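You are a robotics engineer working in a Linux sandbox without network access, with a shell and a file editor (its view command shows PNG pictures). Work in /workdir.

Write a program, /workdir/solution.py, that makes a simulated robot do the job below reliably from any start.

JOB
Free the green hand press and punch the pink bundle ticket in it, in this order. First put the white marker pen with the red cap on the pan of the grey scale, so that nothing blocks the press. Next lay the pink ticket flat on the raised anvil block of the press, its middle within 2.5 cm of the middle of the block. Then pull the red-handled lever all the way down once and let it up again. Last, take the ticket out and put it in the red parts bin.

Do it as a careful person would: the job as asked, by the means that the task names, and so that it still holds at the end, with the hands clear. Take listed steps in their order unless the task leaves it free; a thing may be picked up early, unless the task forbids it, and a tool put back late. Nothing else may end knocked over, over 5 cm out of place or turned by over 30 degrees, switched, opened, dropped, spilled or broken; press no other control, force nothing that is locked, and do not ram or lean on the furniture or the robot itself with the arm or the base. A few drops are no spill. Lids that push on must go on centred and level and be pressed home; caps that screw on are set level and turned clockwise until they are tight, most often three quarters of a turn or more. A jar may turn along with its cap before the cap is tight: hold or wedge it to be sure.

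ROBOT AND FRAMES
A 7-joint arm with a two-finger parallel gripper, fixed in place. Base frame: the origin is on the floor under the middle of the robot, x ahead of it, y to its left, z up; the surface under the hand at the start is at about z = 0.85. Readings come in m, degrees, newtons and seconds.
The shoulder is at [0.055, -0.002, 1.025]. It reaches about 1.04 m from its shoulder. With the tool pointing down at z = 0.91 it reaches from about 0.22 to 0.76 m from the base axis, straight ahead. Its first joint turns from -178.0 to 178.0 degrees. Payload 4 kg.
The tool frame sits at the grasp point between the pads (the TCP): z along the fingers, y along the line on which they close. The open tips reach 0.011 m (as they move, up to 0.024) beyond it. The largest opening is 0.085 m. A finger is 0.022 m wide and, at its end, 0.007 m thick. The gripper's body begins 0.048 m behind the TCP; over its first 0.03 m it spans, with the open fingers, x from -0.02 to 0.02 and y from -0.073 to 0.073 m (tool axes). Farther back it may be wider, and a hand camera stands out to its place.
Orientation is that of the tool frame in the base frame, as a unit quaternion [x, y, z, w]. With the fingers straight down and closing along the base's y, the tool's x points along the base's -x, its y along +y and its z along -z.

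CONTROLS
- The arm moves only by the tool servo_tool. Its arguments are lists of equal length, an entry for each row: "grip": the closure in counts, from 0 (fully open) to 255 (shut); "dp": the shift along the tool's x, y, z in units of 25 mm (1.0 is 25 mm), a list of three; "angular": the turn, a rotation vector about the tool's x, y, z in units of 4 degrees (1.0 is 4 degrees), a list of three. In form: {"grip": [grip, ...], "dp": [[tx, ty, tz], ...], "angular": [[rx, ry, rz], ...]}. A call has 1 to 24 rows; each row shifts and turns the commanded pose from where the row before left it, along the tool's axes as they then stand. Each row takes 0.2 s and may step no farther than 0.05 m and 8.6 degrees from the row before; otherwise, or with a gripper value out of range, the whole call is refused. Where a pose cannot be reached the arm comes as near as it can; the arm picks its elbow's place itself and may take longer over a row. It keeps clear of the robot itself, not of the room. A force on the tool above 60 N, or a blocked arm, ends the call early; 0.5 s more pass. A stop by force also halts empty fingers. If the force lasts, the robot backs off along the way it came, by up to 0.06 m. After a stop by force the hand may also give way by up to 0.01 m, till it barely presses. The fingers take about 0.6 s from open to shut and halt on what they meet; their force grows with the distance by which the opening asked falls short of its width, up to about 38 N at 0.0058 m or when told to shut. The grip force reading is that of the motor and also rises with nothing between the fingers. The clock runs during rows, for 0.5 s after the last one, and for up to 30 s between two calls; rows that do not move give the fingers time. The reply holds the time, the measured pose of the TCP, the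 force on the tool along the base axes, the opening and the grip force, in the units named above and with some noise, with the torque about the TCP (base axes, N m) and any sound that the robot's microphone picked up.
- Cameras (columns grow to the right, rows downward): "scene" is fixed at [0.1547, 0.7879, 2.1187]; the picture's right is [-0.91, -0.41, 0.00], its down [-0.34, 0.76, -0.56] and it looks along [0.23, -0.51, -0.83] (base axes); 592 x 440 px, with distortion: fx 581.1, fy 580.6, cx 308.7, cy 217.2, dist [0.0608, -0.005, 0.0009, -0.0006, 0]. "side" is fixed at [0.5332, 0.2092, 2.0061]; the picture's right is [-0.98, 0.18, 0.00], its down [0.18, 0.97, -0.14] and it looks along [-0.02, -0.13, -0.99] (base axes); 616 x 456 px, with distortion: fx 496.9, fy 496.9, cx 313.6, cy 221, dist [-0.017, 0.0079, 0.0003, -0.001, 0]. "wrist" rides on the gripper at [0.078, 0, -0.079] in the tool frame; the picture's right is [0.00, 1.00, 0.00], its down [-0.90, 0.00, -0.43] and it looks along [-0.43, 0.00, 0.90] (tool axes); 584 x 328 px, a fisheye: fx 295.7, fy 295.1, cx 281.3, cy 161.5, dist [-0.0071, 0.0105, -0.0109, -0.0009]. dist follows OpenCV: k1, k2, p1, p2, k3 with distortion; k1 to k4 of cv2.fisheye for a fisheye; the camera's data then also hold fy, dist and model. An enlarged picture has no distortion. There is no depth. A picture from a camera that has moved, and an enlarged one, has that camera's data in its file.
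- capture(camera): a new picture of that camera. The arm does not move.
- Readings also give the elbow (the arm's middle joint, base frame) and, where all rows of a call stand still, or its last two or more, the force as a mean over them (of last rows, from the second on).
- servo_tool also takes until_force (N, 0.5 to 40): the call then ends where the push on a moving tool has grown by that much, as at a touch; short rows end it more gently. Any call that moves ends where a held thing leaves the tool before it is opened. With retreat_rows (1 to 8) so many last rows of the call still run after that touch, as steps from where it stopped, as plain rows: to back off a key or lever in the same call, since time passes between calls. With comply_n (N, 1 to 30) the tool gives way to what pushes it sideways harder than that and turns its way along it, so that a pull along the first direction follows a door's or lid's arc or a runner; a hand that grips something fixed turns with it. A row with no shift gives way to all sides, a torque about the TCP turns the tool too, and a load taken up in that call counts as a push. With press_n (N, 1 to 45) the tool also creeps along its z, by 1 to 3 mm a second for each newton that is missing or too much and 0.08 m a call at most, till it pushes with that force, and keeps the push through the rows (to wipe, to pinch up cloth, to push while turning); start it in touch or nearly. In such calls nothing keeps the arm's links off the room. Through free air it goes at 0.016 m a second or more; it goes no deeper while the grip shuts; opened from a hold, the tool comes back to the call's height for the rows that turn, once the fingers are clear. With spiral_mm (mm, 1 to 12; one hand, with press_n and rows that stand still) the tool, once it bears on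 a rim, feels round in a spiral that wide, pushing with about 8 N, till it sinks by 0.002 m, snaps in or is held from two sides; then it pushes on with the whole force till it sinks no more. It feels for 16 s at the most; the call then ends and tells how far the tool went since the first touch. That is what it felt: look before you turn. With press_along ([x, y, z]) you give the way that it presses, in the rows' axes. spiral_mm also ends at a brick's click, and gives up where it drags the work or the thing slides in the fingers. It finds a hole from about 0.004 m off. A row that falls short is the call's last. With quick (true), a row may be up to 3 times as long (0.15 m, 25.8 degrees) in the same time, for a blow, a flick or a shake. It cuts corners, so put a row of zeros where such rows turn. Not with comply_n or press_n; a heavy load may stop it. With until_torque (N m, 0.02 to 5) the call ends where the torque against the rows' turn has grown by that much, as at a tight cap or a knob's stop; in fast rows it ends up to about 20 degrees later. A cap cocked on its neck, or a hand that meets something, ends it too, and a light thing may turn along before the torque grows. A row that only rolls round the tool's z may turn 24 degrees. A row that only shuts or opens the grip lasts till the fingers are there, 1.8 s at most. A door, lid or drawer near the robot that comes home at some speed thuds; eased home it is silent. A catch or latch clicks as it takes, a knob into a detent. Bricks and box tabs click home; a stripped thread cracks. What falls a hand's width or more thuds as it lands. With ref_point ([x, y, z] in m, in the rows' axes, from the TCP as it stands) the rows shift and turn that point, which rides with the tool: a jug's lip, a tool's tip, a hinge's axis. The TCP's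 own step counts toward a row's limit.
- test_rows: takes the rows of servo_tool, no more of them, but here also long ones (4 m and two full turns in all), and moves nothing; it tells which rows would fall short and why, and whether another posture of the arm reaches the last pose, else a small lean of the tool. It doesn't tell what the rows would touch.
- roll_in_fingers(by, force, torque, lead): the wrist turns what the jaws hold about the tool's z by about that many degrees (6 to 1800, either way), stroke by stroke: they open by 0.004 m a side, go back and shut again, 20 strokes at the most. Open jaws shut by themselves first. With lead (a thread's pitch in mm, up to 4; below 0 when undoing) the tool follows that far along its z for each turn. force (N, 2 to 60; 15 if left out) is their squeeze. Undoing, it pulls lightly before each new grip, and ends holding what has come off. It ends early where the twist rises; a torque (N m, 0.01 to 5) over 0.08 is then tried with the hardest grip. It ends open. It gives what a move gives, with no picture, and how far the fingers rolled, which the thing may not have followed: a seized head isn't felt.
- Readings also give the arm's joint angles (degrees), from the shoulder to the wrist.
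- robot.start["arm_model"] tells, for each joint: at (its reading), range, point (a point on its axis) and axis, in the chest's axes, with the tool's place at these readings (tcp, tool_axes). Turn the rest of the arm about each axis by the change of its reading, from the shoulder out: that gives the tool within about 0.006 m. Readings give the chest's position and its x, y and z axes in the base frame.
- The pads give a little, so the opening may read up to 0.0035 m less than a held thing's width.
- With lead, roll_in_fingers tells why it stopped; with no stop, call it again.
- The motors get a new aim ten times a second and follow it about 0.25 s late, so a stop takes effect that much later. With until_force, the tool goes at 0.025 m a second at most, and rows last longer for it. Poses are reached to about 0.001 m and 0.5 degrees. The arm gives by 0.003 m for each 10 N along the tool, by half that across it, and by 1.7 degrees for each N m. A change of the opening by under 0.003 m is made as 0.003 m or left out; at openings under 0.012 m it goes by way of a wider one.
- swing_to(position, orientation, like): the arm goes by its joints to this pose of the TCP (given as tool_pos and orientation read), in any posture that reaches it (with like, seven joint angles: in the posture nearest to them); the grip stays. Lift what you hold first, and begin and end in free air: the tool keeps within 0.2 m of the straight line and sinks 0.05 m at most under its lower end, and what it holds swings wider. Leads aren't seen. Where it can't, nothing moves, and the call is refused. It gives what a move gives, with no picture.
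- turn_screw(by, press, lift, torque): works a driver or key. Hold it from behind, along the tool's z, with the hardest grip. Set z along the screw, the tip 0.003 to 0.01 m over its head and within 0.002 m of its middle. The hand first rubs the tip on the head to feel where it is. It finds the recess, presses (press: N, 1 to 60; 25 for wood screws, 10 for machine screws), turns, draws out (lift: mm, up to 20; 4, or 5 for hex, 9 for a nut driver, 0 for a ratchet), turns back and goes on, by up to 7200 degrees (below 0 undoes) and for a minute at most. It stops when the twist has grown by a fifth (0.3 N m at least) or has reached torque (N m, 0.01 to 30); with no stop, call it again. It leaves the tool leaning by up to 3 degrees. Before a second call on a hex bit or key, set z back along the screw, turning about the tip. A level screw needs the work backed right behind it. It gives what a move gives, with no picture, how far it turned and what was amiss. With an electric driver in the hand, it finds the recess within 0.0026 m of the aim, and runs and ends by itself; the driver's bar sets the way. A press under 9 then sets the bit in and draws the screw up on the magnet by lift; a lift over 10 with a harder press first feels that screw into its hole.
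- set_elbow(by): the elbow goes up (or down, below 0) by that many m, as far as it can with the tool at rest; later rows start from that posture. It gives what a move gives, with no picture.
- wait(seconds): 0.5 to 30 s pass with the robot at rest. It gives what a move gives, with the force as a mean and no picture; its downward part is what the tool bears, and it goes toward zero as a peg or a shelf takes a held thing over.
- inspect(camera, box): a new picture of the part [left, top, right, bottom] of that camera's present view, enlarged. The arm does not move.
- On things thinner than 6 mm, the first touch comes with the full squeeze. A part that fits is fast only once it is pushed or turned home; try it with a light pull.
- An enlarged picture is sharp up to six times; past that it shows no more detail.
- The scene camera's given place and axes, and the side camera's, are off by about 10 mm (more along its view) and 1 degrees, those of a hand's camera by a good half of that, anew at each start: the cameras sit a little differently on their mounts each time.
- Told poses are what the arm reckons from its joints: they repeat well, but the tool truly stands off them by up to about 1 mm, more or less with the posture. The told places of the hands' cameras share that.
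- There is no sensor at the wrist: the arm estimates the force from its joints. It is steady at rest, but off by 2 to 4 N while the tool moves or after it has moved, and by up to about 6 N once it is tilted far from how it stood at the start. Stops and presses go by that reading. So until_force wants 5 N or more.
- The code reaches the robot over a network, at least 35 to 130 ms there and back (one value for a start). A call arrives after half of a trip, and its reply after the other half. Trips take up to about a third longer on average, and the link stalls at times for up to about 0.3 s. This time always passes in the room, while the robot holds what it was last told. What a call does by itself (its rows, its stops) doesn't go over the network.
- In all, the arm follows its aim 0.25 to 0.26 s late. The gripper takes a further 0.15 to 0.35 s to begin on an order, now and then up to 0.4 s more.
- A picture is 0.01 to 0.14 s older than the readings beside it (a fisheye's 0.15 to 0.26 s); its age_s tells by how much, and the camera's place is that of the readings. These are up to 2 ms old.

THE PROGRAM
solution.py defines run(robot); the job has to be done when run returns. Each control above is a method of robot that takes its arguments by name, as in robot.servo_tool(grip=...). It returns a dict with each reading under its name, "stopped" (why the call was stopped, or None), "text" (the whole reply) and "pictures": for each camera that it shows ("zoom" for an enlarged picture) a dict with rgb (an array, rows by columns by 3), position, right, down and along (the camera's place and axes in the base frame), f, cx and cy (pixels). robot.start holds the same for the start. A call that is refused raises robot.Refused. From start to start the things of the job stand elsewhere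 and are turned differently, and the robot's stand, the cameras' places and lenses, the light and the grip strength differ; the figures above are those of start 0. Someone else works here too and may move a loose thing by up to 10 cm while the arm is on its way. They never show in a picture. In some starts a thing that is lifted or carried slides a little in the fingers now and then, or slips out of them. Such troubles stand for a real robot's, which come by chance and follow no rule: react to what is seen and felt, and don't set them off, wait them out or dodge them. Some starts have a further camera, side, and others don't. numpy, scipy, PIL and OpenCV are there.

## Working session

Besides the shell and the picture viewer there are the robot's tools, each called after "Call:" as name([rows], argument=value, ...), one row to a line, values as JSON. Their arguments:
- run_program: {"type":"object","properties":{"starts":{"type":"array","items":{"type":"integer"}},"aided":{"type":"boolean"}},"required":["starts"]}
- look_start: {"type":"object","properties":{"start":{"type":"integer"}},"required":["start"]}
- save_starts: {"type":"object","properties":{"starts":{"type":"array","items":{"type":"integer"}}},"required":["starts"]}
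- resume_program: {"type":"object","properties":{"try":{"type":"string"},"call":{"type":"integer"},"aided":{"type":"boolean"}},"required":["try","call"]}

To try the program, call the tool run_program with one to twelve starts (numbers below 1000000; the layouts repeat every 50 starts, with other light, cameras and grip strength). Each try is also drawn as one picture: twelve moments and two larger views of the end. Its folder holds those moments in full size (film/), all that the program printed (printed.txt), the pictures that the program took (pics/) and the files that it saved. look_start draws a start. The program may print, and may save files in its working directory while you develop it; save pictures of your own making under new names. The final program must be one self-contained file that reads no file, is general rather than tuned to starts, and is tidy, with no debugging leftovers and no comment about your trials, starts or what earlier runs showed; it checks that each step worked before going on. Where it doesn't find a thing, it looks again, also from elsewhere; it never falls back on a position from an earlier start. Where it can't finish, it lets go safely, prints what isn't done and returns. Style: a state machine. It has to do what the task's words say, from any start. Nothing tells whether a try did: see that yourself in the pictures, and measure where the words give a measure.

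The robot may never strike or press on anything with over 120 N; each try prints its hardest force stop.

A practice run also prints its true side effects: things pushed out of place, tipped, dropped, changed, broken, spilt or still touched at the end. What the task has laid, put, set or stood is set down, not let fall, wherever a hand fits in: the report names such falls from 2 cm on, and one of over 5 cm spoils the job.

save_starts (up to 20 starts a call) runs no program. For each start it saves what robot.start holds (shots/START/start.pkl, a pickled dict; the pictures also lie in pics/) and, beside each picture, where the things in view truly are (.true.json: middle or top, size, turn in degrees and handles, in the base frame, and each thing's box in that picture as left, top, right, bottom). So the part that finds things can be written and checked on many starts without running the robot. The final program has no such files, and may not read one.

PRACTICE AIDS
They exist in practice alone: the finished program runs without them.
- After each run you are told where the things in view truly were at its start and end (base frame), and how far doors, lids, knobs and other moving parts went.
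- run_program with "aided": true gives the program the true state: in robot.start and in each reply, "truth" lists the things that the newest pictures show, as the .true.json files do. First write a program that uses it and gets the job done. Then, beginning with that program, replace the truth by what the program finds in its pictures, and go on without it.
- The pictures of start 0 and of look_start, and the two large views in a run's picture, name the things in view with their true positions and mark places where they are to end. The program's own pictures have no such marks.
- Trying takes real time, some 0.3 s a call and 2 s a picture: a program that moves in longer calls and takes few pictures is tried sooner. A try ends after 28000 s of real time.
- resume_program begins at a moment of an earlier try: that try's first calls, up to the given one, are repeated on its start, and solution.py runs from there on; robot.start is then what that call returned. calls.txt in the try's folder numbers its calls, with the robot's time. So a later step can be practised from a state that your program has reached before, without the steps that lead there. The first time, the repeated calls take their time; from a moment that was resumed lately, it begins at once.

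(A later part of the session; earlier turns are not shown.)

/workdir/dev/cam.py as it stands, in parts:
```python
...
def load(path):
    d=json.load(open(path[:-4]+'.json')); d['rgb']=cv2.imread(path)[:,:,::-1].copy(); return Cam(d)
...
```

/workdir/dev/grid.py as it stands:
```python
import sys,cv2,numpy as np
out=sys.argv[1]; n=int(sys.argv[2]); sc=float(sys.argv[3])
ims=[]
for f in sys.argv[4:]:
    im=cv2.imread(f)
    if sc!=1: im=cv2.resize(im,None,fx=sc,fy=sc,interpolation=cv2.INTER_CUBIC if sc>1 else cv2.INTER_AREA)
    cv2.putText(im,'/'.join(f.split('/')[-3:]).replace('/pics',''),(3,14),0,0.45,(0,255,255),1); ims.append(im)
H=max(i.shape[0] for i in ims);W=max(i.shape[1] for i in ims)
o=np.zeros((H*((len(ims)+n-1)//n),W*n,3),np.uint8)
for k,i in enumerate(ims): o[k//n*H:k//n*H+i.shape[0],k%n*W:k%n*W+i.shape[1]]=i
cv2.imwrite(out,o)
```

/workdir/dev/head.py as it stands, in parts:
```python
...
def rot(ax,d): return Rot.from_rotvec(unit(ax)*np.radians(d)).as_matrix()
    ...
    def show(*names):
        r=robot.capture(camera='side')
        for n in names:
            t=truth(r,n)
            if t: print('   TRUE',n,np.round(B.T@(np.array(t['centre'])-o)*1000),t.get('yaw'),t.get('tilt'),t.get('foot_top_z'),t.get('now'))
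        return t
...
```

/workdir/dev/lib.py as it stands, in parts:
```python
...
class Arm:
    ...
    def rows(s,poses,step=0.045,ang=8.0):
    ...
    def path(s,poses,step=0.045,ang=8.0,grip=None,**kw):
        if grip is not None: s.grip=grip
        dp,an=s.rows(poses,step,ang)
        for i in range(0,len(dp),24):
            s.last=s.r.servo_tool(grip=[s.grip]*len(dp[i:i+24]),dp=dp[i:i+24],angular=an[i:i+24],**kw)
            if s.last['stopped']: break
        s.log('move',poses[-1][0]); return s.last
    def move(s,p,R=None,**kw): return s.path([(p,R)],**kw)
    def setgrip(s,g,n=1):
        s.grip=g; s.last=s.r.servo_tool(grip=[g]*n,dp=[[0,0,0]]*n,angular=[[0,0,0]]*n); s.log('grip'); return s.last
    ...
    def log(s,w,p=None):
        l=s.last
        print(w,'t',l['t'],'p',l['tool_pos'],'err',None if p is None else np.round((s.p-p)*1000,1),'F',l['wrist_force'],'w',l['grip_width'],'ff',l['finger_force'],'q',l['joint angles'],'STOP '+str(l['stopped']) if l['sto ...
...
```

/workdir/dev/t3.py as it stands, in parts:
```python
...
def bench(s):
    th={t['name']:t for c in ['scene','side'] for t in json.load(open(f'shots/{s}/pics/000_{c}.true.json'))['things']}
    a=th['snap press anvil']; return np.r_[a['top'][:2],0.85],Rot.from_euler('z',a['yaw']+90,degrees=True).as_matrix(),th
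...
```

View /workdir/start0/pics/000_scene.png

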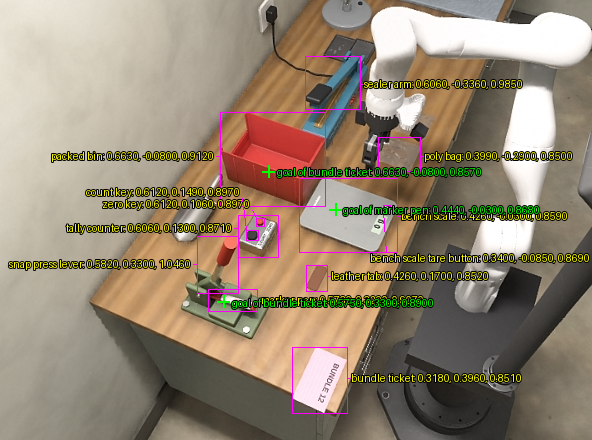

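```bash
cd /workdir; cat > dev/t8.py <<'E'
import sys; sys.path.insert(0,'dev')
from t3 import *
import os
for s in range(40):
    o,B,th=bench(s)
    for c in ['wrist']:
        for t in json.load(open(f'shots/{s}/pics/000_{c}.true.json'))['things']: th.setdefault(t['name'],t)
    yaw=np.degrees(np.arctan2(B[1,0],B[0,0]))
    f=lambda n:(np.round(B.T@(np.array(th[n]['centre'])-o)*1000)[:2].astype(int).tolist(),round((th[n]['yaw']-yaw)%180)) if n in th else None
    st=pickle.load(open(f'shots/{s}/start.pkl','rb'))
    print(s,round(yaw),'rob',np.round(B.T@(-o)*1000)[:2],'tk',f('bundle ticket'),'tab',f('leather tab'),'bin',f('packed bin'),'cnt',f('tally counter'),'scale',f('bench scale'),list(st['pictures']))
print(sorted(th))
print(json.dumps(th['bundle ticket']),json.dumps(th['leather tab']),json.dumps(th['packed bin']))
E
python3 dev/t8.py
```

```text
0 0 rob [-591. -330.] tk ([-273, 66], 90) tab ([-165, -160], 90) bin ([72, -410], 90) cnt ([15, -200], 90) scale ([-165, -360], 90) ['scene', 'wrist', 'side']
1 0 rob [-541. -380.] tk ([-242, -72], 90) tab ([-165, -160], 90) bin ([72, -410], 90) cnt ([15, -200], 90) scale ([-165, -360], 90) ['scene', 'wrist', 'side']
2 -45 rob [-591. -330.] tk ([-295, -4], 90) tab ([-165, -160], 90) bin ([71, -409], 90) cnt None scale ([-165, -359], 90) ['scene', 'wrist', 'side']
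3 0 rob [-541. -380.] tk ([-236, -99], 90) tab ([-165, -160], 90) bin ([199, -587], 176) cnt ([15, -200], 90) scale ([-165, -360], 90) ['scene', 'wrist', 'side']
4 0 rob [-541. -430.] tk ([-80, -142], 90) tab ([-165, -160], 90) bin ([72, -410], 90) cnt ([15, -200], 90) scale ([-165, -360], 90) ['scene', 'wrist', 'side']
5 0 rob [-541. -330.] tk ([-147, 19], 90) tab ([-165, -160], 90) bin ([109, -437], 89) cnt ([15, -200], 90) scale ([-165, -360], 90) ['scene', 'wrist', 'side']
6 0 rob [-541. -330.] tk ([-290, -159], 90) tab ([-165, -160], 90) bin ([181, -513], 161) cnt ([15, -200], 90) scale ([-165, -360], 90) ['scene', 'wrist', 'side']
7 -90 rob [-491. -430.] tk ([-282, -124], 90) tab ([-165, -160], 90) bin ([72, -410], 90) cnt None scale None ['scene', 'wrist', 'side']
8 -90 rob [-491. -430.] tk ([-286, -69], 90) tab ([-165, -160], 90) bin ([72, -410], 90) cnt None scale None ['scene', 'wrist', 'side']
9 0 rob [-591. -430.] tk ([-259, -105], 90) tab ([-165, -160], 90) bin ([72, -410], 90) cnt ([15, -200], 90) scale ([-165, -360], 90) ['scene', 'wrist', 'side']
10 0 rob [-541. -380.] tk ([-218, 8], 90) tab ([-165, -160], 90) bin ([72, -410], 90) cnt ([15, -200], 90) scale ([-165, -360], 90) ['scene', 'wrist', 'side']
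11 0 rob [-541. -330.] tk ([-88, -166], 90) tab ([-165, -160], 90) bin ([167, -588], 175) cnt ([15, -200], 90) scale ([-165, -360], 90) ['scene', 'wrist', 'side']
12 0 rob [-591. -380.] tk ([-248, -162], 90) tab ([-165, -160], 90) bin ([72, -410], 90) cnt ([15, -200], 90) scale ([-165, -360], 90) ['scene', 'wrist', 'side']
13 0 rob [-591. -430.] tk ([-139, 1], 90) tab ([-165, -160], 90) bin ([72, -410], 90) cnt ([15, -200], 90) scale ([-165, -360], 90) ['scene', 'wrist', 'side']
14 0 rob [-541. -380.] tk ([-219, -52], 90) tab ([-165, -160], 90) bin ([72, -410], 90) cnt ([15, -200], 90) scale ([-165, -360], 90) ['scene', 'wrist', 'side']
15 -45 rob [-541. -330.] tk ([-143, -25], 90) tab ([-165, -161], 90) bin ([204, -499], 3) cnt ([15, -200], 90) scale ([-165, -360], 90) ['scene', 'wrist', 'side']
16 -90 rob [-541. -580.] tk ([-190, 70], 90) tab None bin ([189, -551], 174) cnt None scale None ['scene', 'wrist', 'side']
17 0 rob [-541. -380.] tk ([-303, -47], 90) tab ([-165, -160], 90) bin ([72, -410], 90) cnt ([15, -200], 90) scale ([-165, -360], 90) ['scene', 'wrist', 'side']
18 0 rob [-541. -330.] tk ([-298, 70], 90) tab ([-165, -160], 90) bin ([72, -410], 90) cnt ([15, -200], 90) scale ([-165, -360], 90) ['scene', 'wrist', 'side']
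19 0 rob [-541. -480.] tk ([-110, -125], 90) tab ([-165, -160], 90) bin ([195, -579], 8) cnt ([15, -200], 90) scale ([-165, -360], 90) ['scene', 'wrist', 'side']
20 0 rob [-541. -330.] tk ([-94, -114], 90) tab ([-165, -160], 90) bin ([72, -410], 90) cnt ([15, -200], 90) scale ([-165, -360], 90) ['scene', 'wrist', 'side']
21 0 rob [-591. -330.] tk ([-201, -16], 90) tab ([-165, -160], 90) bin ([118, -443], 93) cnt ([15, -200], 90) scale ([-165, -360], 90) ['scene', 'wrist', 'side']
22 0 rob [-591. -380.] tk ([-163, -14], 90) tab ([-165, -160], 90) bin ([172, -498], 179) cnt ([15, -200], 90) scale ([-165, -360], 90) ['scene', 'wrist', 'side']
23 -90 rob [-491. -430.] tk ([-235, -79], 90) tab ([-165, -160], 90) bin ([59, -391], 176) cnt None scale None ['scene', 'wrist', 'side']
24 0 rob [-591. -330.] tk ([-175, 49], 90) tab ([-165, -160], 90) bin ([72, -410], 90) cnt ([15, -200], 90) scale ([-165, -360], 90) ['scene', 'wrist', 'side']
25 0 rob [-541. -430.] tk ([-220, -114], 90) tab ([-165, -160], 90) bin ([135, -433], 92) cnt ([15, -200], 90) scale ([-165, -360], 90) ['scene', 'wrist', 'side']
26 0 rob [-541. -380.] tk ([-191, 68], 90) tab ([-165, -160], 90) bin ([191, -469], 90) cnt ([15, -200], 90) scale ([-165, -360], 90) ['scene', 'wrist', 'side']
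27 -45 rob [-591. -430.] tk ([-255, -177], 90) tab ([-165, -160], 90) bin ([71, -411], 90) cnt ([15, -200], 90) scale None ['scene', 'wrist', 'side']
28 0 rob [-541. -430.] tk ([-90, -179], 90) tab ([-165, -160], 90) bin ([206, -549], 176) cnt ([15, -200], 90) scale ([-165, -360], 90) ['scene', 'wrist', 'side']
29 0 rob [-541. -480.] tk ([-235, -195], 90) tab ([-165, -160], 90) bin ([72, -410], 90) cnt ([15, -200], 90) scale ([-165, -360], 90) ['scene', 'wrist', 'side']
30 0 rob [-591. -330.] tk ([-208, -9], 90) tab ([-165, -160], 90) bin ([72, -410], 90) cnt ([15, -200], 90) scale ([-165, -360], 90) ['scene', 'wrist', 'side']
31 0 rob [-541. -380.] tk ([-152, 18], 90) tab ([-165, -160], 90) bin ([72, -410], 90) cnt ([15, -200], 90) scale ([-165, -360], 90) ['scene', 'wrist', 'side']
32 0 rob [-541. -380.] tk ([-230, 50], 90) tab ([-165, -160], 90) bin ([72, -410], 90) cnt ([15, -200], 90) scale ([-165, -360], 90) ['scene', 'wrist', 'side']
33 -45 rob [-541. -380.] tk ([-292, 5], 90) tab ([-165, -160], 90) bin ([72, -410], 90) cnt ([15, -200], 90) scale None ['scene', 'wrist', 'side']
34 0 rob [-541. -380.] tk ([-308, 31], 90) tab ([-165, -160], 90) bin ([165, -482], 8) cnt ([15, -200], 90) scale ([-165, -360], 90) ['scene', 'wrist', 'side']
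35 -45 rob [-591. -330.] tk ([-308, 28], 90) tab ([-165, -160], 90) bin ([91, -441], 89) cnt None scale ([-165, -359], 90) ['scene', 'wrist', 'side']
36 0 rob [-541. -480.] tk ([-273, -163], 90) tab ([-165, -160], 90) bin ([72, -410], 90) cnt ([15, -200], 90) scale ([-165, -360], 90) ['scene', 'wrist', 'side']
37 0 rob [-541. -380.] tk ([-185, 35], 90) tab ([-165, -160], 90) bin ([153, -476], 176) cnt ([15, -200], 90) scale ([-165, -360], 90) ['scene', 'wrist', 'side']
38 -45 rob [-591. -330.] tk ([-293, -6], 90) tab ([-165, -160], 90) bin ([160, -561], 5) cnt None scale ([-165, -359], 90) ['scene', 'wrist', 'side']
39 0 rob [-541. -330.] tk ([-135, 13], 90) tab ([-165, -160], 90) bin ([72, -410], 90) cnt ([15, -200], 90) scale ([-165, -360], 90) ['scene', 'wrist', 'side']
['bench scale', 'bench scale pan', 'bench scale tare button', 'bundle ticket', 'count key', 'leather tab', 'marker pen', 'packed bin', 'poly bag', 'sealer arm', 'snap press anvil', 'snap press lever', 'tally counter', 'zero key']
{"name": "bundle ticket", "centre": [0.406, 0.343, 0.851], "size": [0.127, 0.076, 0.002], "yaw": 90.0, "tilt": 0, "foot_top_z": [0.85, 0.852], "box": [236, 350, 301, 429]} {"name": "leather tab", "centre": [0.376, 0.17, 0.852], "size": [0.07, 0.03, 0.003], "yaw": -90.0, "tilt": 0, "foot_top_z": [0.85, 0.853], "box": [309, 299, 336, 335]} {"name": "packed bin", "centre": [0.613, -0.08, 0.912], "size": [0.15, 0.235, 0.125], "yaw": 90.0, "tilt": 0, "foot_top_z": [0.85, 0.975], "handles": [[0.727, -0.08, 0.915]], "box": [198, 76, 346, 208]}
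```

```bash
cd /workdir; python3 dev/grid.py dev/m1.png 3 1 shots/{4,11,15,19,20,28}/pics/000_scene.png
```

```text
(no output)
```

View /workdir/dev/m1.png

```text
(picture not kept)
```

```bash
mkdir -p /workdir/src; cd /workdir; cat > dev/e7.py <<'E'
    def tkpose():
        t=show('bundle ticket'); tk=B.T@(np.array(t['centre'])-o); tk[2]=0
        return t,tk,rot([0,0,1],(t['yaw']-90+90)%180-90)
    def tip(g):
        w=0.085*(1-g/255); return 0.011+0.013*np.sqrt(1-(w/0.085)**2)
    def drag(d,turn,n,step,grip,x=(-1,0,0),at=(0,0),z=0.002,ang=3,press=True,name=''):
        t,tk,Q=tkpose(); Rd=Q@F([0,0,-1],x); off=Q@np.array([*at,0])+[0,0,tip(grip)+z]
        a.move(W(*(tk+off+[0,0,0.04])),Rd,grip=grip); a.setgrip(grip,2)
        a.move(W(*(tk+off+[0,0,0.006])),Rd)
        a.move(W(*(tk+off+[0,0,-0.01])),Rd,step=0.002,until_force=5); p0=a.p
        Q2=rot([0,0,1],turn); c=W(*tk)
        dp,an=a.rows([(c+np.array([*d,0])+Q2@(p0-c),Q2@Rd)],step=step,ang=ang)
        zz=[[0,0,0]]*3
        if press: a.last=robot.servo_tool(grip=[a.grip]*(len(dp)+3),dp=zz+dp,angular=zz+an,press_n=n)
        else: a.last=robot.servo_tool(grip=[a.grip]*(len(dp)+3),dp=[[0,0,n/25]]+zz[:2]+dp,angular=zz+an)
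        a.log('drag')
        moved=a.p-p0; f=a.last['wrist_force']
        a.move(a.p+[0,0,0.03]); t2=show('bundle ticket')
        print('RESULT',name,d,turn,'n',n,press,'step',step,'grip',grip,'z0 %.4f'%(p0[2]-tip(grip)),'F',f,'hand',np.round(moved*1000),'ticket',np.round((np.array(t2['centre'])-t['centre'])*1000),round(t2['yaw']-t['yaw'],1))
    drag([-0.06,-0.05],0,8,0.008,10,name='wide diag')
    drag([0,0],25,8,0.008,0,name='wide spin')
    drag([0,0],-25,0.5,0.008,0,press=False,name='wide spin pos')
    drag([0.04,0],30,8,0.004,0,name='wide x+turn')
    drag([-0.04,0],-30,1,0.004,0,press=False,name='wide x+turn pos')
    drag([0,0.05],0,1,0.006,0,press=False,name='wide y pos')
    drag([0,-0.05],0,1,0.006,255,press=False,name='shut y pos')
    drag([0.04,0],0,0,0.005,30,at=(-0.038-0.011-0.004,0),z=0,press=False,name='edge push')
    drag([-0.04,0],20,0,0.005,30,at=(0.038+0.011+0.004,0),z=0,press=False,name='edge push turn')
    drag([0,0],-40,0,0.005,0,x=(0,-1,0),z=0,press=False,name='cage')
E
cat dev/lib.py dev/cam.py dev/kin.py dev/head.py dev/e7.py > solution.py; sed -n 28,36p runs/004_start0/calls.txt
```

```text
28 29.1 s capture
29 32.0 s servo_tool
30 32.1 s capture
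31 33.4 s servo_tool
32 33.5 s capture
33 33.6 s capture
```

Call:
resume_program(try="004_start0", call=33, aided=true)

```text
start 0: the program ran to its end; ended at 127 s after 82 calls; force stops 0; side effects: none; picture: runs/009_start0/film.png
truly, at the start (base frame, m): marker pen middle [0.573, 0.329, 0.907], turned 1.0 degrees; bench scale pan top [0.444, -0.03, 0.868], turned -90.0 degrees; bundle ticket middle [0.318, 0.396, 0.851], turned 90.0 degrees; snap press anvil top [0.591, 0.33, 0.89], turned -90.0 degrees; snap press lever middle [0.582, 0.33, 1.046], turned to -55.0 degrees (shut -55.0, open 0.0); packed bin middle [0.663, -0.08, 0.912], turned 90.0 degrees; bench scale tare button middle [0.34, -0.085, 0.869], slid to -0.0 (shut 0.0, open 0.002); bench scale middle [0.426, -0.03, 0.859], turned -90.0 degrees; leather tab middle [0.426, 0.17, 0.852], turned -90.0 degrees; zero key middle [0.612, 0.106, 0.897], slid to -0.0 (shut 0.0, open 0.005); poly bag middle [0.399, -0.29, 0.85], its own corners [[0.326, -0.24, 0.85], [0.326, -0.34, 0.851], [0.466, -0.34, 0.85], [0.466, -0.24, 0.85]], 100% lying open; count key middle [0.612, 0.149, 0.897], slid to -0.0 (shut 0.0, open 0.005); tally counter middle [0.606, 0.13, 0.871], turned -90.0 degrees; sealer arm middle [0.606, -0.336, 0.985], turned to -16.0 degrees (shut -16.0, open 0.0)
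truly, at the end (base frame, m): marker pen middle [0.444, -0.031, 0.877], turned 0.0 degrees; bench scale pan top [0.444, -0.03, 0.868], turned -90.0 degrees; bundle ticket middle [0.367, 0.328, 0.851], turned 117.0 degrees; snap press anvil top [0.591, 0.33, 0.89], turned -90.0 degrees; snap press lever middle [0.582, 0.33, 1.046], turned to -55.0 degrees (shut -55.0, open 0.0); packed bin middle [0.663, -0.08, 0.912], turned 90.0 degrees; leather tab middle [0.426, 0.17, 0.852], turned -90.0 degrees; count key middle [0.612, 0.149, 0.897], slid to -0.0 (shut 0.0, open 0.005); tally counter middle [0.606, 0.13, 0.871], turned -90.0 degrees; zero key middle [0.612, 0.106, 0.897], slid to -0.0 (shut 0.0, open 0.005); bench scale middle [0.426, -0.03, 0.859], turned -90.0 degrees; bench scale tare button middle [0.34, -0.085, 0.869], slid to -0.0 (shut 0.0, open 0.002); second left drawer unit drawer middle [0.513, 0.099, 0.585], slid to 0.0 (shut 0.0, open 0.475)
truly, parts that move: snap press lever turns from -55 (shut) to 0 (open) degrees: -55 at the start, -55 to -55 on the way, -55 at the end; bench scale tare button slides from 0 (shut) to 2 (open) mm: -0 at the start, -0 to -0 on the way, -0 at the end; zero key slides from 0 (shut) to 5 (open) mm: -0 at the start, -0 to -0 on the way, -0 at the end; count key slides from 0 (shut) to 5 (open) mm: -0 at the start, -0 to -0 on the way, -0 at the end; sealer arm turns from -16 (shut) to 0 (open) degrees: -16 at the start, -16 to -16 on the way, -16 at the end; second left drawer unit drawer slides from 0 (shut) to 475 (open) mm: 0 at the start, 0 to 0 on the way, 0 at the end
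.04, 0] 0 n 0 False step 0.005 grip 30 z0 0.8471 F [-0.7, -0.3, 0.9] hand [41.  1.  0.] ticket [37.  3.  0.] 0.0
   TRUE bundle ticket [-192.    6.    1.] 97.0 0 [0.85, 0.852] None
move t 107.6 p [0.452, 0.3436, 0.9067] err [ 0.4  1.1 -0.4] F [-0.6, 0.1, 0.3] w 0.0756 ff 0.1 q [14.2, 45.8, -50.5, 81.4, 35.9, 69.8, 118.4]  
grip t 108.6 p [0.4516, 0.3431, 0.9067] err None F [0.1, -0.2, 0.5] w 0.0756 ff 0.1 q [14.3, 45.6, -50.4, 81.8, 36.1, 69.5, 118.2]  
move t 109.4 p [0.4512, 0.3426, 0.8732] err [-0.4  0.1  0.1] F [0.5, -0.8, 1.1] w 0.0756 ff 0.0 q [14.7, 47.8, -48.9, 84.5, 38.0, 65.2, 116.6]  
move t 111.5 p [0.4514, 0.3423, 0.8644] err [-0.2 -0.2  7.3] F [0.8, 0.0, 2.3] w 0.0756 ff 0.0 q [14.8, 48.4, -48.4, 85.1, 38.5, 64.1, 116.3] STOP stopped in row 8: the force on the tool changed by as much as was asked; the commanded pose now lies on the row's line, as far along as the tool got 
drag t 114.7 p [0.4065, 0.36, 0.8644] err None F [2.5, -1.1, 0.9] w 0.0756 ff 0.1 q [16.4, 48.1, -53.2, 89.8, 41.9, 63.6, 127.6]  
move t 115.5 p [0.4064, 0.3597, 0.8948] err [-0.1 -0.3  0.4] F [1.8, -0.2, -0.7] w 0.0756 ff 0.1 q [15.7, 45.9, -54.8, 87.6, 39.6, 67.3, 129.2]  
   TRUE bundle ticket [-224.   -2.    1.] 117.0 0 [0.85, 0.852] None
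RESULT edge push turn [-0.04, 0] 20 n 0 False step 0.005 grip 30 z0 0.8473 F [2.5, -1.1, 0.9] hand [-45.  18.   0.] ticket [-32.  -8.   0.] 20.0
   TRUE bundle ticket [-224.   -2.    1.] 117.0 0 [0.85, 0.852] None
move t 118.9 p [0.3715, 0.3308, 0.8994] err [ 4.5  2.8 -1.6] F [2.2, -0.2, 1.3] w 0.0851 ff 0.0 q [12.1, 86.4, -118.4, 96.4, 82.4, 117.4, 175.4]  
grip t 119.9 p [0.3714, 0.3311, 0.8998] err None F [2.4, -0.1, 1.4] w 0.0851 ff 0.2 q [12.1, 86.2, -118.3, 96.3, 82.3, 117.4, 175.3]  
move t 120.7 p [0.3702, 0.3313, 0.897] err [ 3.2  3.3 30. ] F [2.6, -0.5, 2.2] w 0.0851 ff 0.0 q [12.1, 86.4, -118.1, 96.7, 82.4, 117.2, 175.6]  
move t 122.9 p [0.3659, 0.3266, 0.8862] err [-1.1 -1.4 35.2] F [0.9, 0.6, 1.9] w 0.0851 ff 0.1 q [11.9, 88.1, -118.2, 98.8, 83.1, 117.3, 175.3]  
drag t 126.3 p [0.3643, 0.3281, 0.886] err None F [1.9, -0.2, 0.2] w 0.0851 ff 0.1 q [7.3, 75.6, -102.6, 98.6, 73.9, 100.3, 148.1]  
move t 127.1 p [0.3651, 0.3283, 0.9167] err [0.8 0.2 0.7] F [1.0, -0.7, -0.7] w 0.0851 ff 0.1 q [6.8, 70.6, -101.9, 96.1, 69.5, 99.5, 150.4]  
   TRUE bundle ticket [-224.   -2.    1.] 117.0 0 [0.85, 0.852] None
RESULT cage [0, 0] -40 n 0 False step 0.005 grip 0 z0 0.8752 F [1.9, -0.2, 0.2] hand [-2.  2. -0.] ticket [0. 0. 0.] 0.0
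```

```bash
cd /workdir; grep -E "RESULT" runs/009_start0/printed.txt; grep -E "^drag|STOP" runs/009_start0/printed.txt | cut -c1-170
```

```text
RESULT wide diag [-0.06, -0.05] 0 n 8 True step 0.008 grip 10 z0 0.8496 F [0.9, -0.7, 9.3] hand [-60. -51.  -1.] ticket [-53. -28.   0.] 0.0
RESULT wide spin [0, 0] 25 n 8 True step 0.008 grip 0 z0 0.8529 F [1.4, -0.7, 7.9] hand [ 1. -0. -1.] ticket [ 0. -1.  0.] 10.0
RESULT wide spin pos [0, 0] -25 n 0.5 False step 0.008 grip 0 z0 0.8530 F [1.0, -1.7, 4.6] hand [ 0. -1. -0.] ticket [-2.  0.  0.] -8.0
RESULT wide x+turn [0.04, 0] 30 n 8 True step 0.004 grip 0 z0 0.8530 F [-2.4, -1.4, 8.1] hand [39.  0. -1.] ticket [34. -1.  0.] 25.0
RESULT wide x+turn pos [-0.04, 0] -30 n 1 False step 0.004 grip 0 z0 0.8531 F [5.1, -0.5, 2.9] hand [-39.   0.  -0.] ticket [-30.  -1.   0.] -20.0
RESULT wide y pos [0, 0.05] 0 n 1 False step 0.006 grip 0 z0 0.8528 F [0.2, -3.3, 3.9] hand [ 0. 49. -0.] ticket [ 1. 32.  0.] 0.0
RESULT shut y pos [0, -0.05] 0 n 1 False step 0.006 grip 255 z0 0.8523 F [1.3, 4.0, 3.6] hand [ -1. -50.  -0.] ticket [  0. -39.   0.] -1.0
RESULT edge push [0.04, 0] 0 n 0 False step 0.005 grip 30 z0 0.8471 F [-0.7, -0.3, 0.9] hand [41.  1.  0.] ticket [37.  3.  0.] 0.0
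RESULT edge push turn [-0.04, 0] 20 n 0 False step 0.005 grip 30 z0 0.8473 F [2.5, -1.1, 0.9] hand [-45.  18.   0.] ticket [-32.  -8.   0.] 20.0
RESULT cage [0, 0] -40 n 0 False step 0.005 grip 0 z0 0.8752 F [1.9, -0.2, 0.2] hand [-2.  2. -0.] ticket [0. 0. 0.] 0.0
move t 39.4 p [0.4125, 0.3711, 0.8642] err [0.5 0.1 7.6] F [0.6, -0.8, 2.2] w 0.0825 ff 0.8 q [19.5, 47.5, -48.5, 87.0, 38.3, 63.1, 104.3] STOP stopped in row 8: the forc
drag t 43.4 p [0.3525, 0.3205, 0.8636] err None F [0.9, -0.7, 9.3] w 0.0817 ff 6.5 q [14.9, 39.9, -50.7, 103.5, 37.5, 54.5, 99.4]  
move t 44.3 p [0.352, 0.3208, 0.8903] err [-0.5  0.3 -3.3] F [0.9, 0.0, -1.3] w 0.0802 ff 0.0 q [14.0, 37.9, -52.6, 101.2, 35.0, 58.9, 101.4] STOP stopped in row 1: the h
move t 49.0 p [0.3592, 0.344, 0.8639] err [ 0.2  1.  10.9] F [0.9, -0.6, 1.5] w 0.0832 ff 0.3 q [18.0, 42.2, -49.8, 98.7, 37.2, 57.3, 99.1] STOP stopped in row 6: the for
drag t 52.0 p [0.3599, 0.3436, 0.8632] err None F [1.4, -0.7, 7.9] w 0.084 ff 3.5 q [15.4, 44.6, -55.5, 99.2, 42.7, 59.3, 119.4]  
move t 57.6 p [0.3593, 0.3422, 0.864] err [ 0.3  0.2 11. ] F [0.3, 0.2, 2.7] w 0.0832 ff 0.8 q [16.8, 42.8, -51.9, 99.2, 39.3, 57.8, 107.4] STOP stopped in row 6: the for
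drag t 60.6 p [0.3595, 0.3417, 0.8639] err None F [1.0, -1.7, 4.6] w 0.0832 ff 0.9 q [19.9, 40.3, -45.7, 99.1, 34.2, 55.5, 87.3]  
move t 66.2 p [0.3568, 0.3431, 0.864] err [-0.2  1.1 11. ] F [0.8, -0.6, 1.9] w 0.0832 ff 0.5 q [18.1, 41.8, -49.8, 99.2, 37.4, 57.0, 101.0] STOP stopped in row 5: the fo
drag t 69.5 p [0.3956, 0.3433, 0.8632] err None F [-2.4, -1.4, 8.1] w 0.084 ff 3.5 q [13.3, 47.8, -56.3, 93.8, 43.7, 62.9, 130.9]  
move t 74.9 p [0.3912, 0.3407, 0.8641] err [ 0.2 -0.3 11.1] F [0.5, -0.4, 2.7] w 0.0832 ff 1.1 q [13.9, 46.7, -55.0, 94.5, 42.5, 62.2, 126.3] STOP stopped in row 5: the f
drag t 78.3 p [0.3517, 0.3408, 0.8638] err None F [5.1, -0.5, 2.9] w 0.0832 ff 1.0 q [19.2, 40.5, -48.1, 100.4, 36.1, 55.6, 96.1]  
move t 84.0 p [0.3612, 0.3406, 0.8638] err [ 0.2  0.6 10.8] F [0.9, -0.3, 1.1] w 0.0832 ff 0.5 q [17.2, 42.3, -50.5, 99.0, 38.1, 57.4, 105.9] STOP stopped in row 6: the f
drag t 87.0 p [0.3614, 0.3898, 0.8637] err None F [0.2, -3.3, 3.9] w 0.0836 ff 1.0 q [24.0, 45.8, -49.0, 91.1, 38.2, 61.2, 104.3]  
move t 93.0 p [0.3618, 0.3718, 0.8763] err [-0.2 -0.2 10.3] F [1.3, -1.4, 1.1] w 0.0 ff 27.5 q [21.2, 43.7, -50.2, 92.9, 36.9, 61.6, 106.1] STOP stopped in row 6: the for
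drag t 96.0 p [0.3612, 0.3223, 0.876] err None F [1.3, 4.0, 3.6] w 0.0 ff 28.6 q [14.1, 39.7, -51.6, 101.2, 36.6, 57.1, 107.5]  
move t 102.4 p [0.3092, 0.3261, 0.8642] err [-0.2 -0.4  7.1] F [1.9, 0.1, 2.4] w 0.0756 ff 0.7 q [18.6, 37.7, -51.0, 107.5, 36.6, 52.8, 99.9] STOP stopped in row 7: the f
drag t 105.2 p [0.3506, 0.3268, 0.8645] err None F [-0.7, -0.3, 0.9] w 0.0756 ff 0.1 q [16.2, 40.3, -50.4, 102.4, 37.2, 55.6, 104.9]  
move t 111.5 p [0.4514, 0.3423, 0.8644] err [-0.2 -0.2  7.3] F [0.8, 0.0, 2.3] w 0.0756 ff 0.0 q [14.8, 48.4, -48.4, 85.1, 38.5, 64.1, 116.3] STOP stopped in row 8: the f
drag t 114.7 p [0.4065, 0.36, 0.8644] err None F [2.5, -1.1, 0.9] w 0.0756 ff 0.1 q [16.4, 48.1, -53.2, 89.8, 41.9, 63.6, 127.6]  
drag t 126.3 p [0.3643, 0.3281, 0.886] err None F [1.9, -0.2, 0.2] w 0.0851 ff 0.1 q [7.3, 75.6, -102.6, 98.6, 73.9, 100.3, 148.1]  
```

```bash
cd /workdir; python3 - <<'E'
import pickle,json
st=pickle.load(open('shots/0/start.pkl','rb'))
print(st['arm_model']); print({k:(v if k!='rgb' else v.shape) for k,v in st['pictures']['wrist'].items()})
print(st['text'][:600])
for t in json.load(open('shots/0/pics/000_scene.true.json'))['things']: print(t)
E
grep -n "lever\|heard" runs/006_start0/printed.txt | cut -c1-220 | head -30; grep -h -o "STOP.*" runs/*/printed.txt | sed 's/row [0-9]*/row N/' | sort | uniq -c
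```

```text
{'at': [-72.91, 30.43, -106.07, 89.79, 29.45, 98.2, 149.03], 'range': [[-175.0, 175.0], [-126.0, 126.0], [-175.0, 175.0], [2.0, 145.0], [-175.0, 175.0], [-117.0, 117.0], [-175.0, 175.0]], 'point': [[0.06, 0.0, -0.1284], [0.0549, -0.0016, 0.0], [0.0801, -0.1053, 0.1814], [0.1082, -0.2026, 0.3659], [0.2818, -0.092, 0.3989], [0.3717, -0.038, 0.4141], [0.3717, -0.0378, 0.2466]], 'axis': [[0.0, 0.0, 1.0], [0.9558, 0.2939, 0.0], [-0.1489, 0.4841, -0.8623], [-0.5081, 0.7106, 0.4866], [-0.8489, -0.5088, -0.1434], [-0.5141, 0.8577, 0.0], [-0.0007, -0.0004, 1.0]], 'slides': [False, False, False, False, False, False, False], 'tcp': [0.3718, -0.0377, 0.1046], 'tool_axes': [[-1.0, 0.0005, -0.0007], [0.0005, 1.0, 0.0004], [0.0007, 0.0004, -1.0]]}
{'position': array([ 0.2935, -0.0375,  1.208 ]), 'right': array([4.e-04, 1.e+00, 2.e-04]), 'down': array([ 9.020e-01, -5.000e-04,  4.317e-01]), 'along': array([ 0.4317, -0.    , -0.902 ]), 'f': 295.7, 'cx': 281.3, 'cy': 161.5, 'fy': 295.1, 'dist': array([-0.0071,  0.0105, -0.0109, -0.0009]), 'model': 'fisheye', 'age_s': 0.248, 'rgb': (328, 584, 3)}
t: 0.0
tool_pos: [0.3717, -0.0378, 1.1294]
orientation: [0.0, 1.0, 0.0, 0.0]
wrist_force: [0.0, 0.0, 0.0]
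torque: [0.0, 0.0, 0.0]
grip_width: 0.0851
finger_force: 0.0
joint angles: [-72.9, 30.4, -106.1, 89.8, 29.5, 98.2, 149.0]
elbow: [0.1078, -0.2031, 1.391]
chest position: [0.0, -0.0001, 1.0249]
chest axes: [[1.0, 0.0, 0.0], [0.0, 1.0, 0.0], [0.0, 0.0, 1.0]]
{'name': 'marker pen', 'centre': [0.573, 0.329, 0.907], 'size': [0.135, 0.02, 0.018], 'yaw': 1.0, 'tilt': 13, 'foot_top_z': [0.884, 0.931], 'box': [208, 289, 257, 311]}
{'name': 'bench scale pan', 'top': [0.444, -0.03, 0.868], 'size': [0.146, 0.14], 'yaw': -90.0}
{'name': 'bundle ticket', 'centre': [0.318, 0.396, 0.851], 'size': [0.127, 0.076, 0.002], 'yaw': 90.0, 'tilt': 0, 'foot_top_z': [0.85, 0.852], 'box': [292, 347, 347, 413]}
{'name': 'snap press anvil', 'top': [0.591, 0.33, 0.89], 'size': [0.08, 0.036], 'yaw': -90.0}
{'name': 'snap press lever', 'centre': [0.582, 0.33, 1.046], 'handles': [[0.546, 0.33, 1.143]], 'moves': 'turns', 'axis': [0.0, -1.0, 0.0], 'pivot': [0.636, 0.33, 0.925], 'now': -55.0, 'shut_open': [-55.0, 0.0], 'box': [197, 236, 238, 293]}
{'name': 'packed bin', 'centre': [0.663, -0.08, 0.912], 'size': [0.15, 0.235, 0.125], 'yaw': 90.0, 'tilt': 0, 'foot_top_z': [0.85, 0.975], 'handles': [[0.777, -0.08, 0.915]], 'box': [220, 112, 325, 206]}
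{'name': 'bench scale tare button', 'centre': [0.34, -0.085, 0.869], 'handles': [[0.34, -0.085, 0.871]], 'moves': 'slides', 'axis': [0.0, 0.0, -1.0], 'now': -0.0, 'shut_open': [0.0, 0.002], 'box': [383, 205, 390, 211]}
{'name': 'bench scale', 'centre': [0.426, -0.03, 0.859], 'size': [0.17, 0.22, 0.018], 'yaw': -90.0, 'tilt': 0, 'foot_top_z': [0.85, 0.868], 'box': [299, 178, 397, 252]}
{'name': 'leather tab', 'centre': [0.426, 0.17, 0.852], 'size': [0.07, 0.03, 0.003], 'yaw': -90.0, 'tilt': 0, 'foot_top_z': [0.85, 0.853], 'box': [306, 265, 327, 291]}
{'name': 'zero key', 'centre': [0.612, 0.106, 0.897], 'handles': [[0.612, 0.106, 0.902]], 'moves': 'slides', 'axis': [0.0, 0.0, -1.0], 'now': -0.0, 'shut_open': [0.0, 0.005], 'box': [256, 218, 264, 226]}
{'name': 'poly bag', 'centre': [0.399, -0.29, 0.85], 'corners': [[0.466, -0.24, 0.85], [0.326, -0.24, 0.85], [0.326, -0.34, 0.851], [0.466, -0.34, 0.85]], 'top_z': 0.852, 'own_corners': [[0.326, -0.24, 0.85], [0.326, -0.34, 0.851], [0.466, -0.34, 0.85], [0.466, -0.24, 0.85]], 'lies_open': 1.0, 'box': [378, 137, 420, 171]}
{'name': 'count key', 'centre': [0.612, 0.149, 0.897], 'handles': [[0.612, 0.149, 0.902]], 'moves': 'slides', 'axis': [0.0, 0.0, -1.0], 'now': -0.0, 'shut_open': [0.0, 0.005], 'box': [246, 230, 258, 240]}
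{'name': 'tally counter', 'centre': [0.606, 0.13, 0.871], 'size': [0.09, 0.07, 0.042], 'yaw': -90.0, 'tilt': 0, 'foot_top_z': [0.85, 0.892], 'box': [238, 215, 278, 257]}
{'name': 'sealer arm', 'centre': [0.606, -0.336, 0.985], 'handles': [[0.606, -0.248, 1.036]], 'moves': 'turns', 'axis': [-1.0, 0.0, 0.0], 'pivot': [0.606, -0.505, 0.935], 'now': -16.0, 'shut_open': [-16.0, 0.0], 'box': [305, 56, 360, 109]}
21:   TRUE snap press lever [ -9.   0. 196.] None None None -55.0
23:   TRUE snap press lever [-29.   0. 184.] None None None -44.9
25:   TRUE snap press lever [-47.   0. 170.] None None None -34.9
27:   TRUE snap press lever [-62.   0. 152.] None None None -24.9
29:   TRUE snap press lever [-74.   0. 132.] None None None -14.9
31:   TRUE snap press lever [-82.   0. 111.] None None None -5.0
35:   TRUE snap press lever [-83.   0. 106.] None None None -2.8
36:move t 101.1 p [0.3983, 0.3247, 0.9827] err [ 0.4 -0.3  0.1] F [2.8, -1.4, 9.9] w 0.027 ff 37.6 q [-13.0, 52.6, -21.0, 126.5, 90.5, -73.4, 73.6]  ['heard: thud']
39:   TRUE snap press lever [-84.   0. 102.] None None None -0.9
43:   TRUE snap press lever [-85.   0. 100.] None None None 0.0
47:   TRUE snap press lever [-85.   0. 100.] None None None 0.0
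62:   TRUE snap press lever [-85.   0. 100.] None None None 0.0
65:   TRUE snap press lever [-14.   0. 193.] None None None -52.7
69:   TRUE snap press lever [ -9.   0. 196.] None None None -55.0
     22 STOP stopped in row N: the force on the tool changed by as much as was asked; the commanded pose now lies on the row's line, as far along as the tool got 
      1 STOP stopped in row N: the held thing left the tool; the commanded pose is now the measured one 
```

```bash
cd /workdir; cat dev/e5.py; cat dev/e4.py | head -40
```

```text
    a.grip=0
    tk=B.T@(np.array(show('bundle ticket')['centre'])-o)
    th=12; z=np.array([C(th),0,-S(th)]); Rg=F(z,[0,-1,0])
    far=np.array([tk[0]+0.038,tk[1]+0.0635-0.011,0.041]); tcp=far-z*(0.076-0.022+0.024)
    a.move(W(-0.25,-0.15,0.3))
    swing(W(*(tcp+[-0.13,0,0.1])),Rg,[90,60,0,80,80,80,100])
    a.move(W(*(tcp+[-0.06,0.01,0])),Rg,grip=135)
    a.move(W(*(tcp+[-0.04,0.0,0])),Rg,step=0.01)
    a.move(W(*tcp),Rg,step=0.008); robot.capture(camera='wrist')
    n=10; r=robot.servo_tool(grip=np.linspace(135,255,n).round().tolist(),dp=[[0,0,0]]*n,angular=[[0,0,0]]*n); a.last=r; a.grip=255; a.log('closed')
    show('bundle ticket')
    a.path([(W(*(tcp+[0,0,0.006])),Rg),(W(*(tcp+[-0.04,0,0.01])),Rg)],step=0.008)
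    a.move(W(*(tcp+[-0.16,0,0.03])),Rg)
    tk=np.array(show('bundle ticket')['centre']); h=a.R.T@(tk-a.p); print('in hand',h)
    al=20; z=np.array([0,S(al),-C(al)]); Rb=F(z,[-1,0,0])
    edge=np.array([0.072,-0.41+0.055,0.005]); tcp=edge-0.038*z-Rb@h
    a.move(W(-0.2,-0.1,0.25),F([0,0,-1],[-1,0,0]))
    a.move(W(*(tcp-0.17*z)),Rb); robot.capture(camera='wrist')
    a.move(W(*(tcp-0.02*z)),Rb,step=0.025); show('bundle ticket'); robot.capture(camera='wrist')
    a.move(W(*(tcp+0.01*z)),Rb,step=0.004,until_force=5); show('bundle ticket'); zoom(a.p,70,('scene','side'))
    a.setgrip(170); show('bundle ticket')
    a.move(a.p-0.17*z,Rb); show('bundle ticket'); robot.capture(camera='wrist')
    a.grip=255
    tk=np.array(show('bundle ticket')['centre']); h=a.R.T@(tk-a.p); print('in hand',h)
    th=12; z=np.array([C(th),0,-S(th)]); Rg=F(z,[0,-1,0])
    c=np.array([0.018,0.013,0.041])-0.038*z; tcp=c-Rg@h
    a.move(W(*(tcp+[-0.11,0,0.02])),Rg)
    a.move(W(*(tcp+[-0.03,0,0.006])),Rg,step=0.02)
    a.move(W(*(tcp+[0,0,0.006])),Rg,step=0.008); show('bundle ticket')
    a.move(W(*(tcp+[0,0,0.0])),Rg,step=0.003); show('bundle ticket'); robot.capture(camera='wrist'); zoom(a.p,70,('scene','side'))
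    n=8; r=robot.servo_tool(grip=np.linspace(235,140,n).round().tolist(),dp=[[0,0,0]]*n,angular=[[0,0,0]]*n); a.last=r; a.grip=140; a.log('opened')
    show('bundle ticket'); robot.capture(camera='wrist'); zoom(a.p,70,('scene',))
    a.move(W(*(tcp+[-0.05,0.01,0.0])),Rg,step=0.01); show('bundle ticket')
    a.move(W(*(tcp+[-0.12,0.0,0.1])),Rg,grip=0)
    swing(W(-0.22,0,0.15),F([0.4,0,-1],[-1,0,0])); robot.capture(camera='wrist')
    piv=np.array([0.045,0,0.075])
    def lev(phi):
        e=67.6-phi; ax=np.array([-C(e),0,S(e)]); return W(*(piv+0.245*ax+[0,-0.005,0])),F([0,1,0],ax)
    p,R=lev(0)
    a.move(W(-0.25,-0.15,0.3))
    swing(p+B@[0,-0.1,0],R,[-10,30,0,110,90,-90,0])
    a.move(p,R,step=0.02); robot.capture(camera='wrist'); zoom(a.p,70,('scene',))
    a.setgrip(255); show('snap press lever')
    for phi in range(10,51,10):
        a.path([lev(phi-5),lev(phi)],step=0.012); show('snap press lever')
    for phi in [52,54,55,56,57]:
        a.move(*lev(phi),step=0.005); print(a.last['text'] if phi==57 else ''); show('bundle ticket','snap press lever')
        if np.linalg.norm(a.last['wrist_force'])>45: break
    zoom(W(-0.05,0,0.05),70,('scene',))
    a.path([lev(f) for f in np.linspace(phi,0,12)[1:]],step=0.012); show('bundle ticket','snap press lever')
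    a.setgrip(0); a.move(p+B@[0,-0.1,0],R); show('bundle ticket','snap press lever')
```

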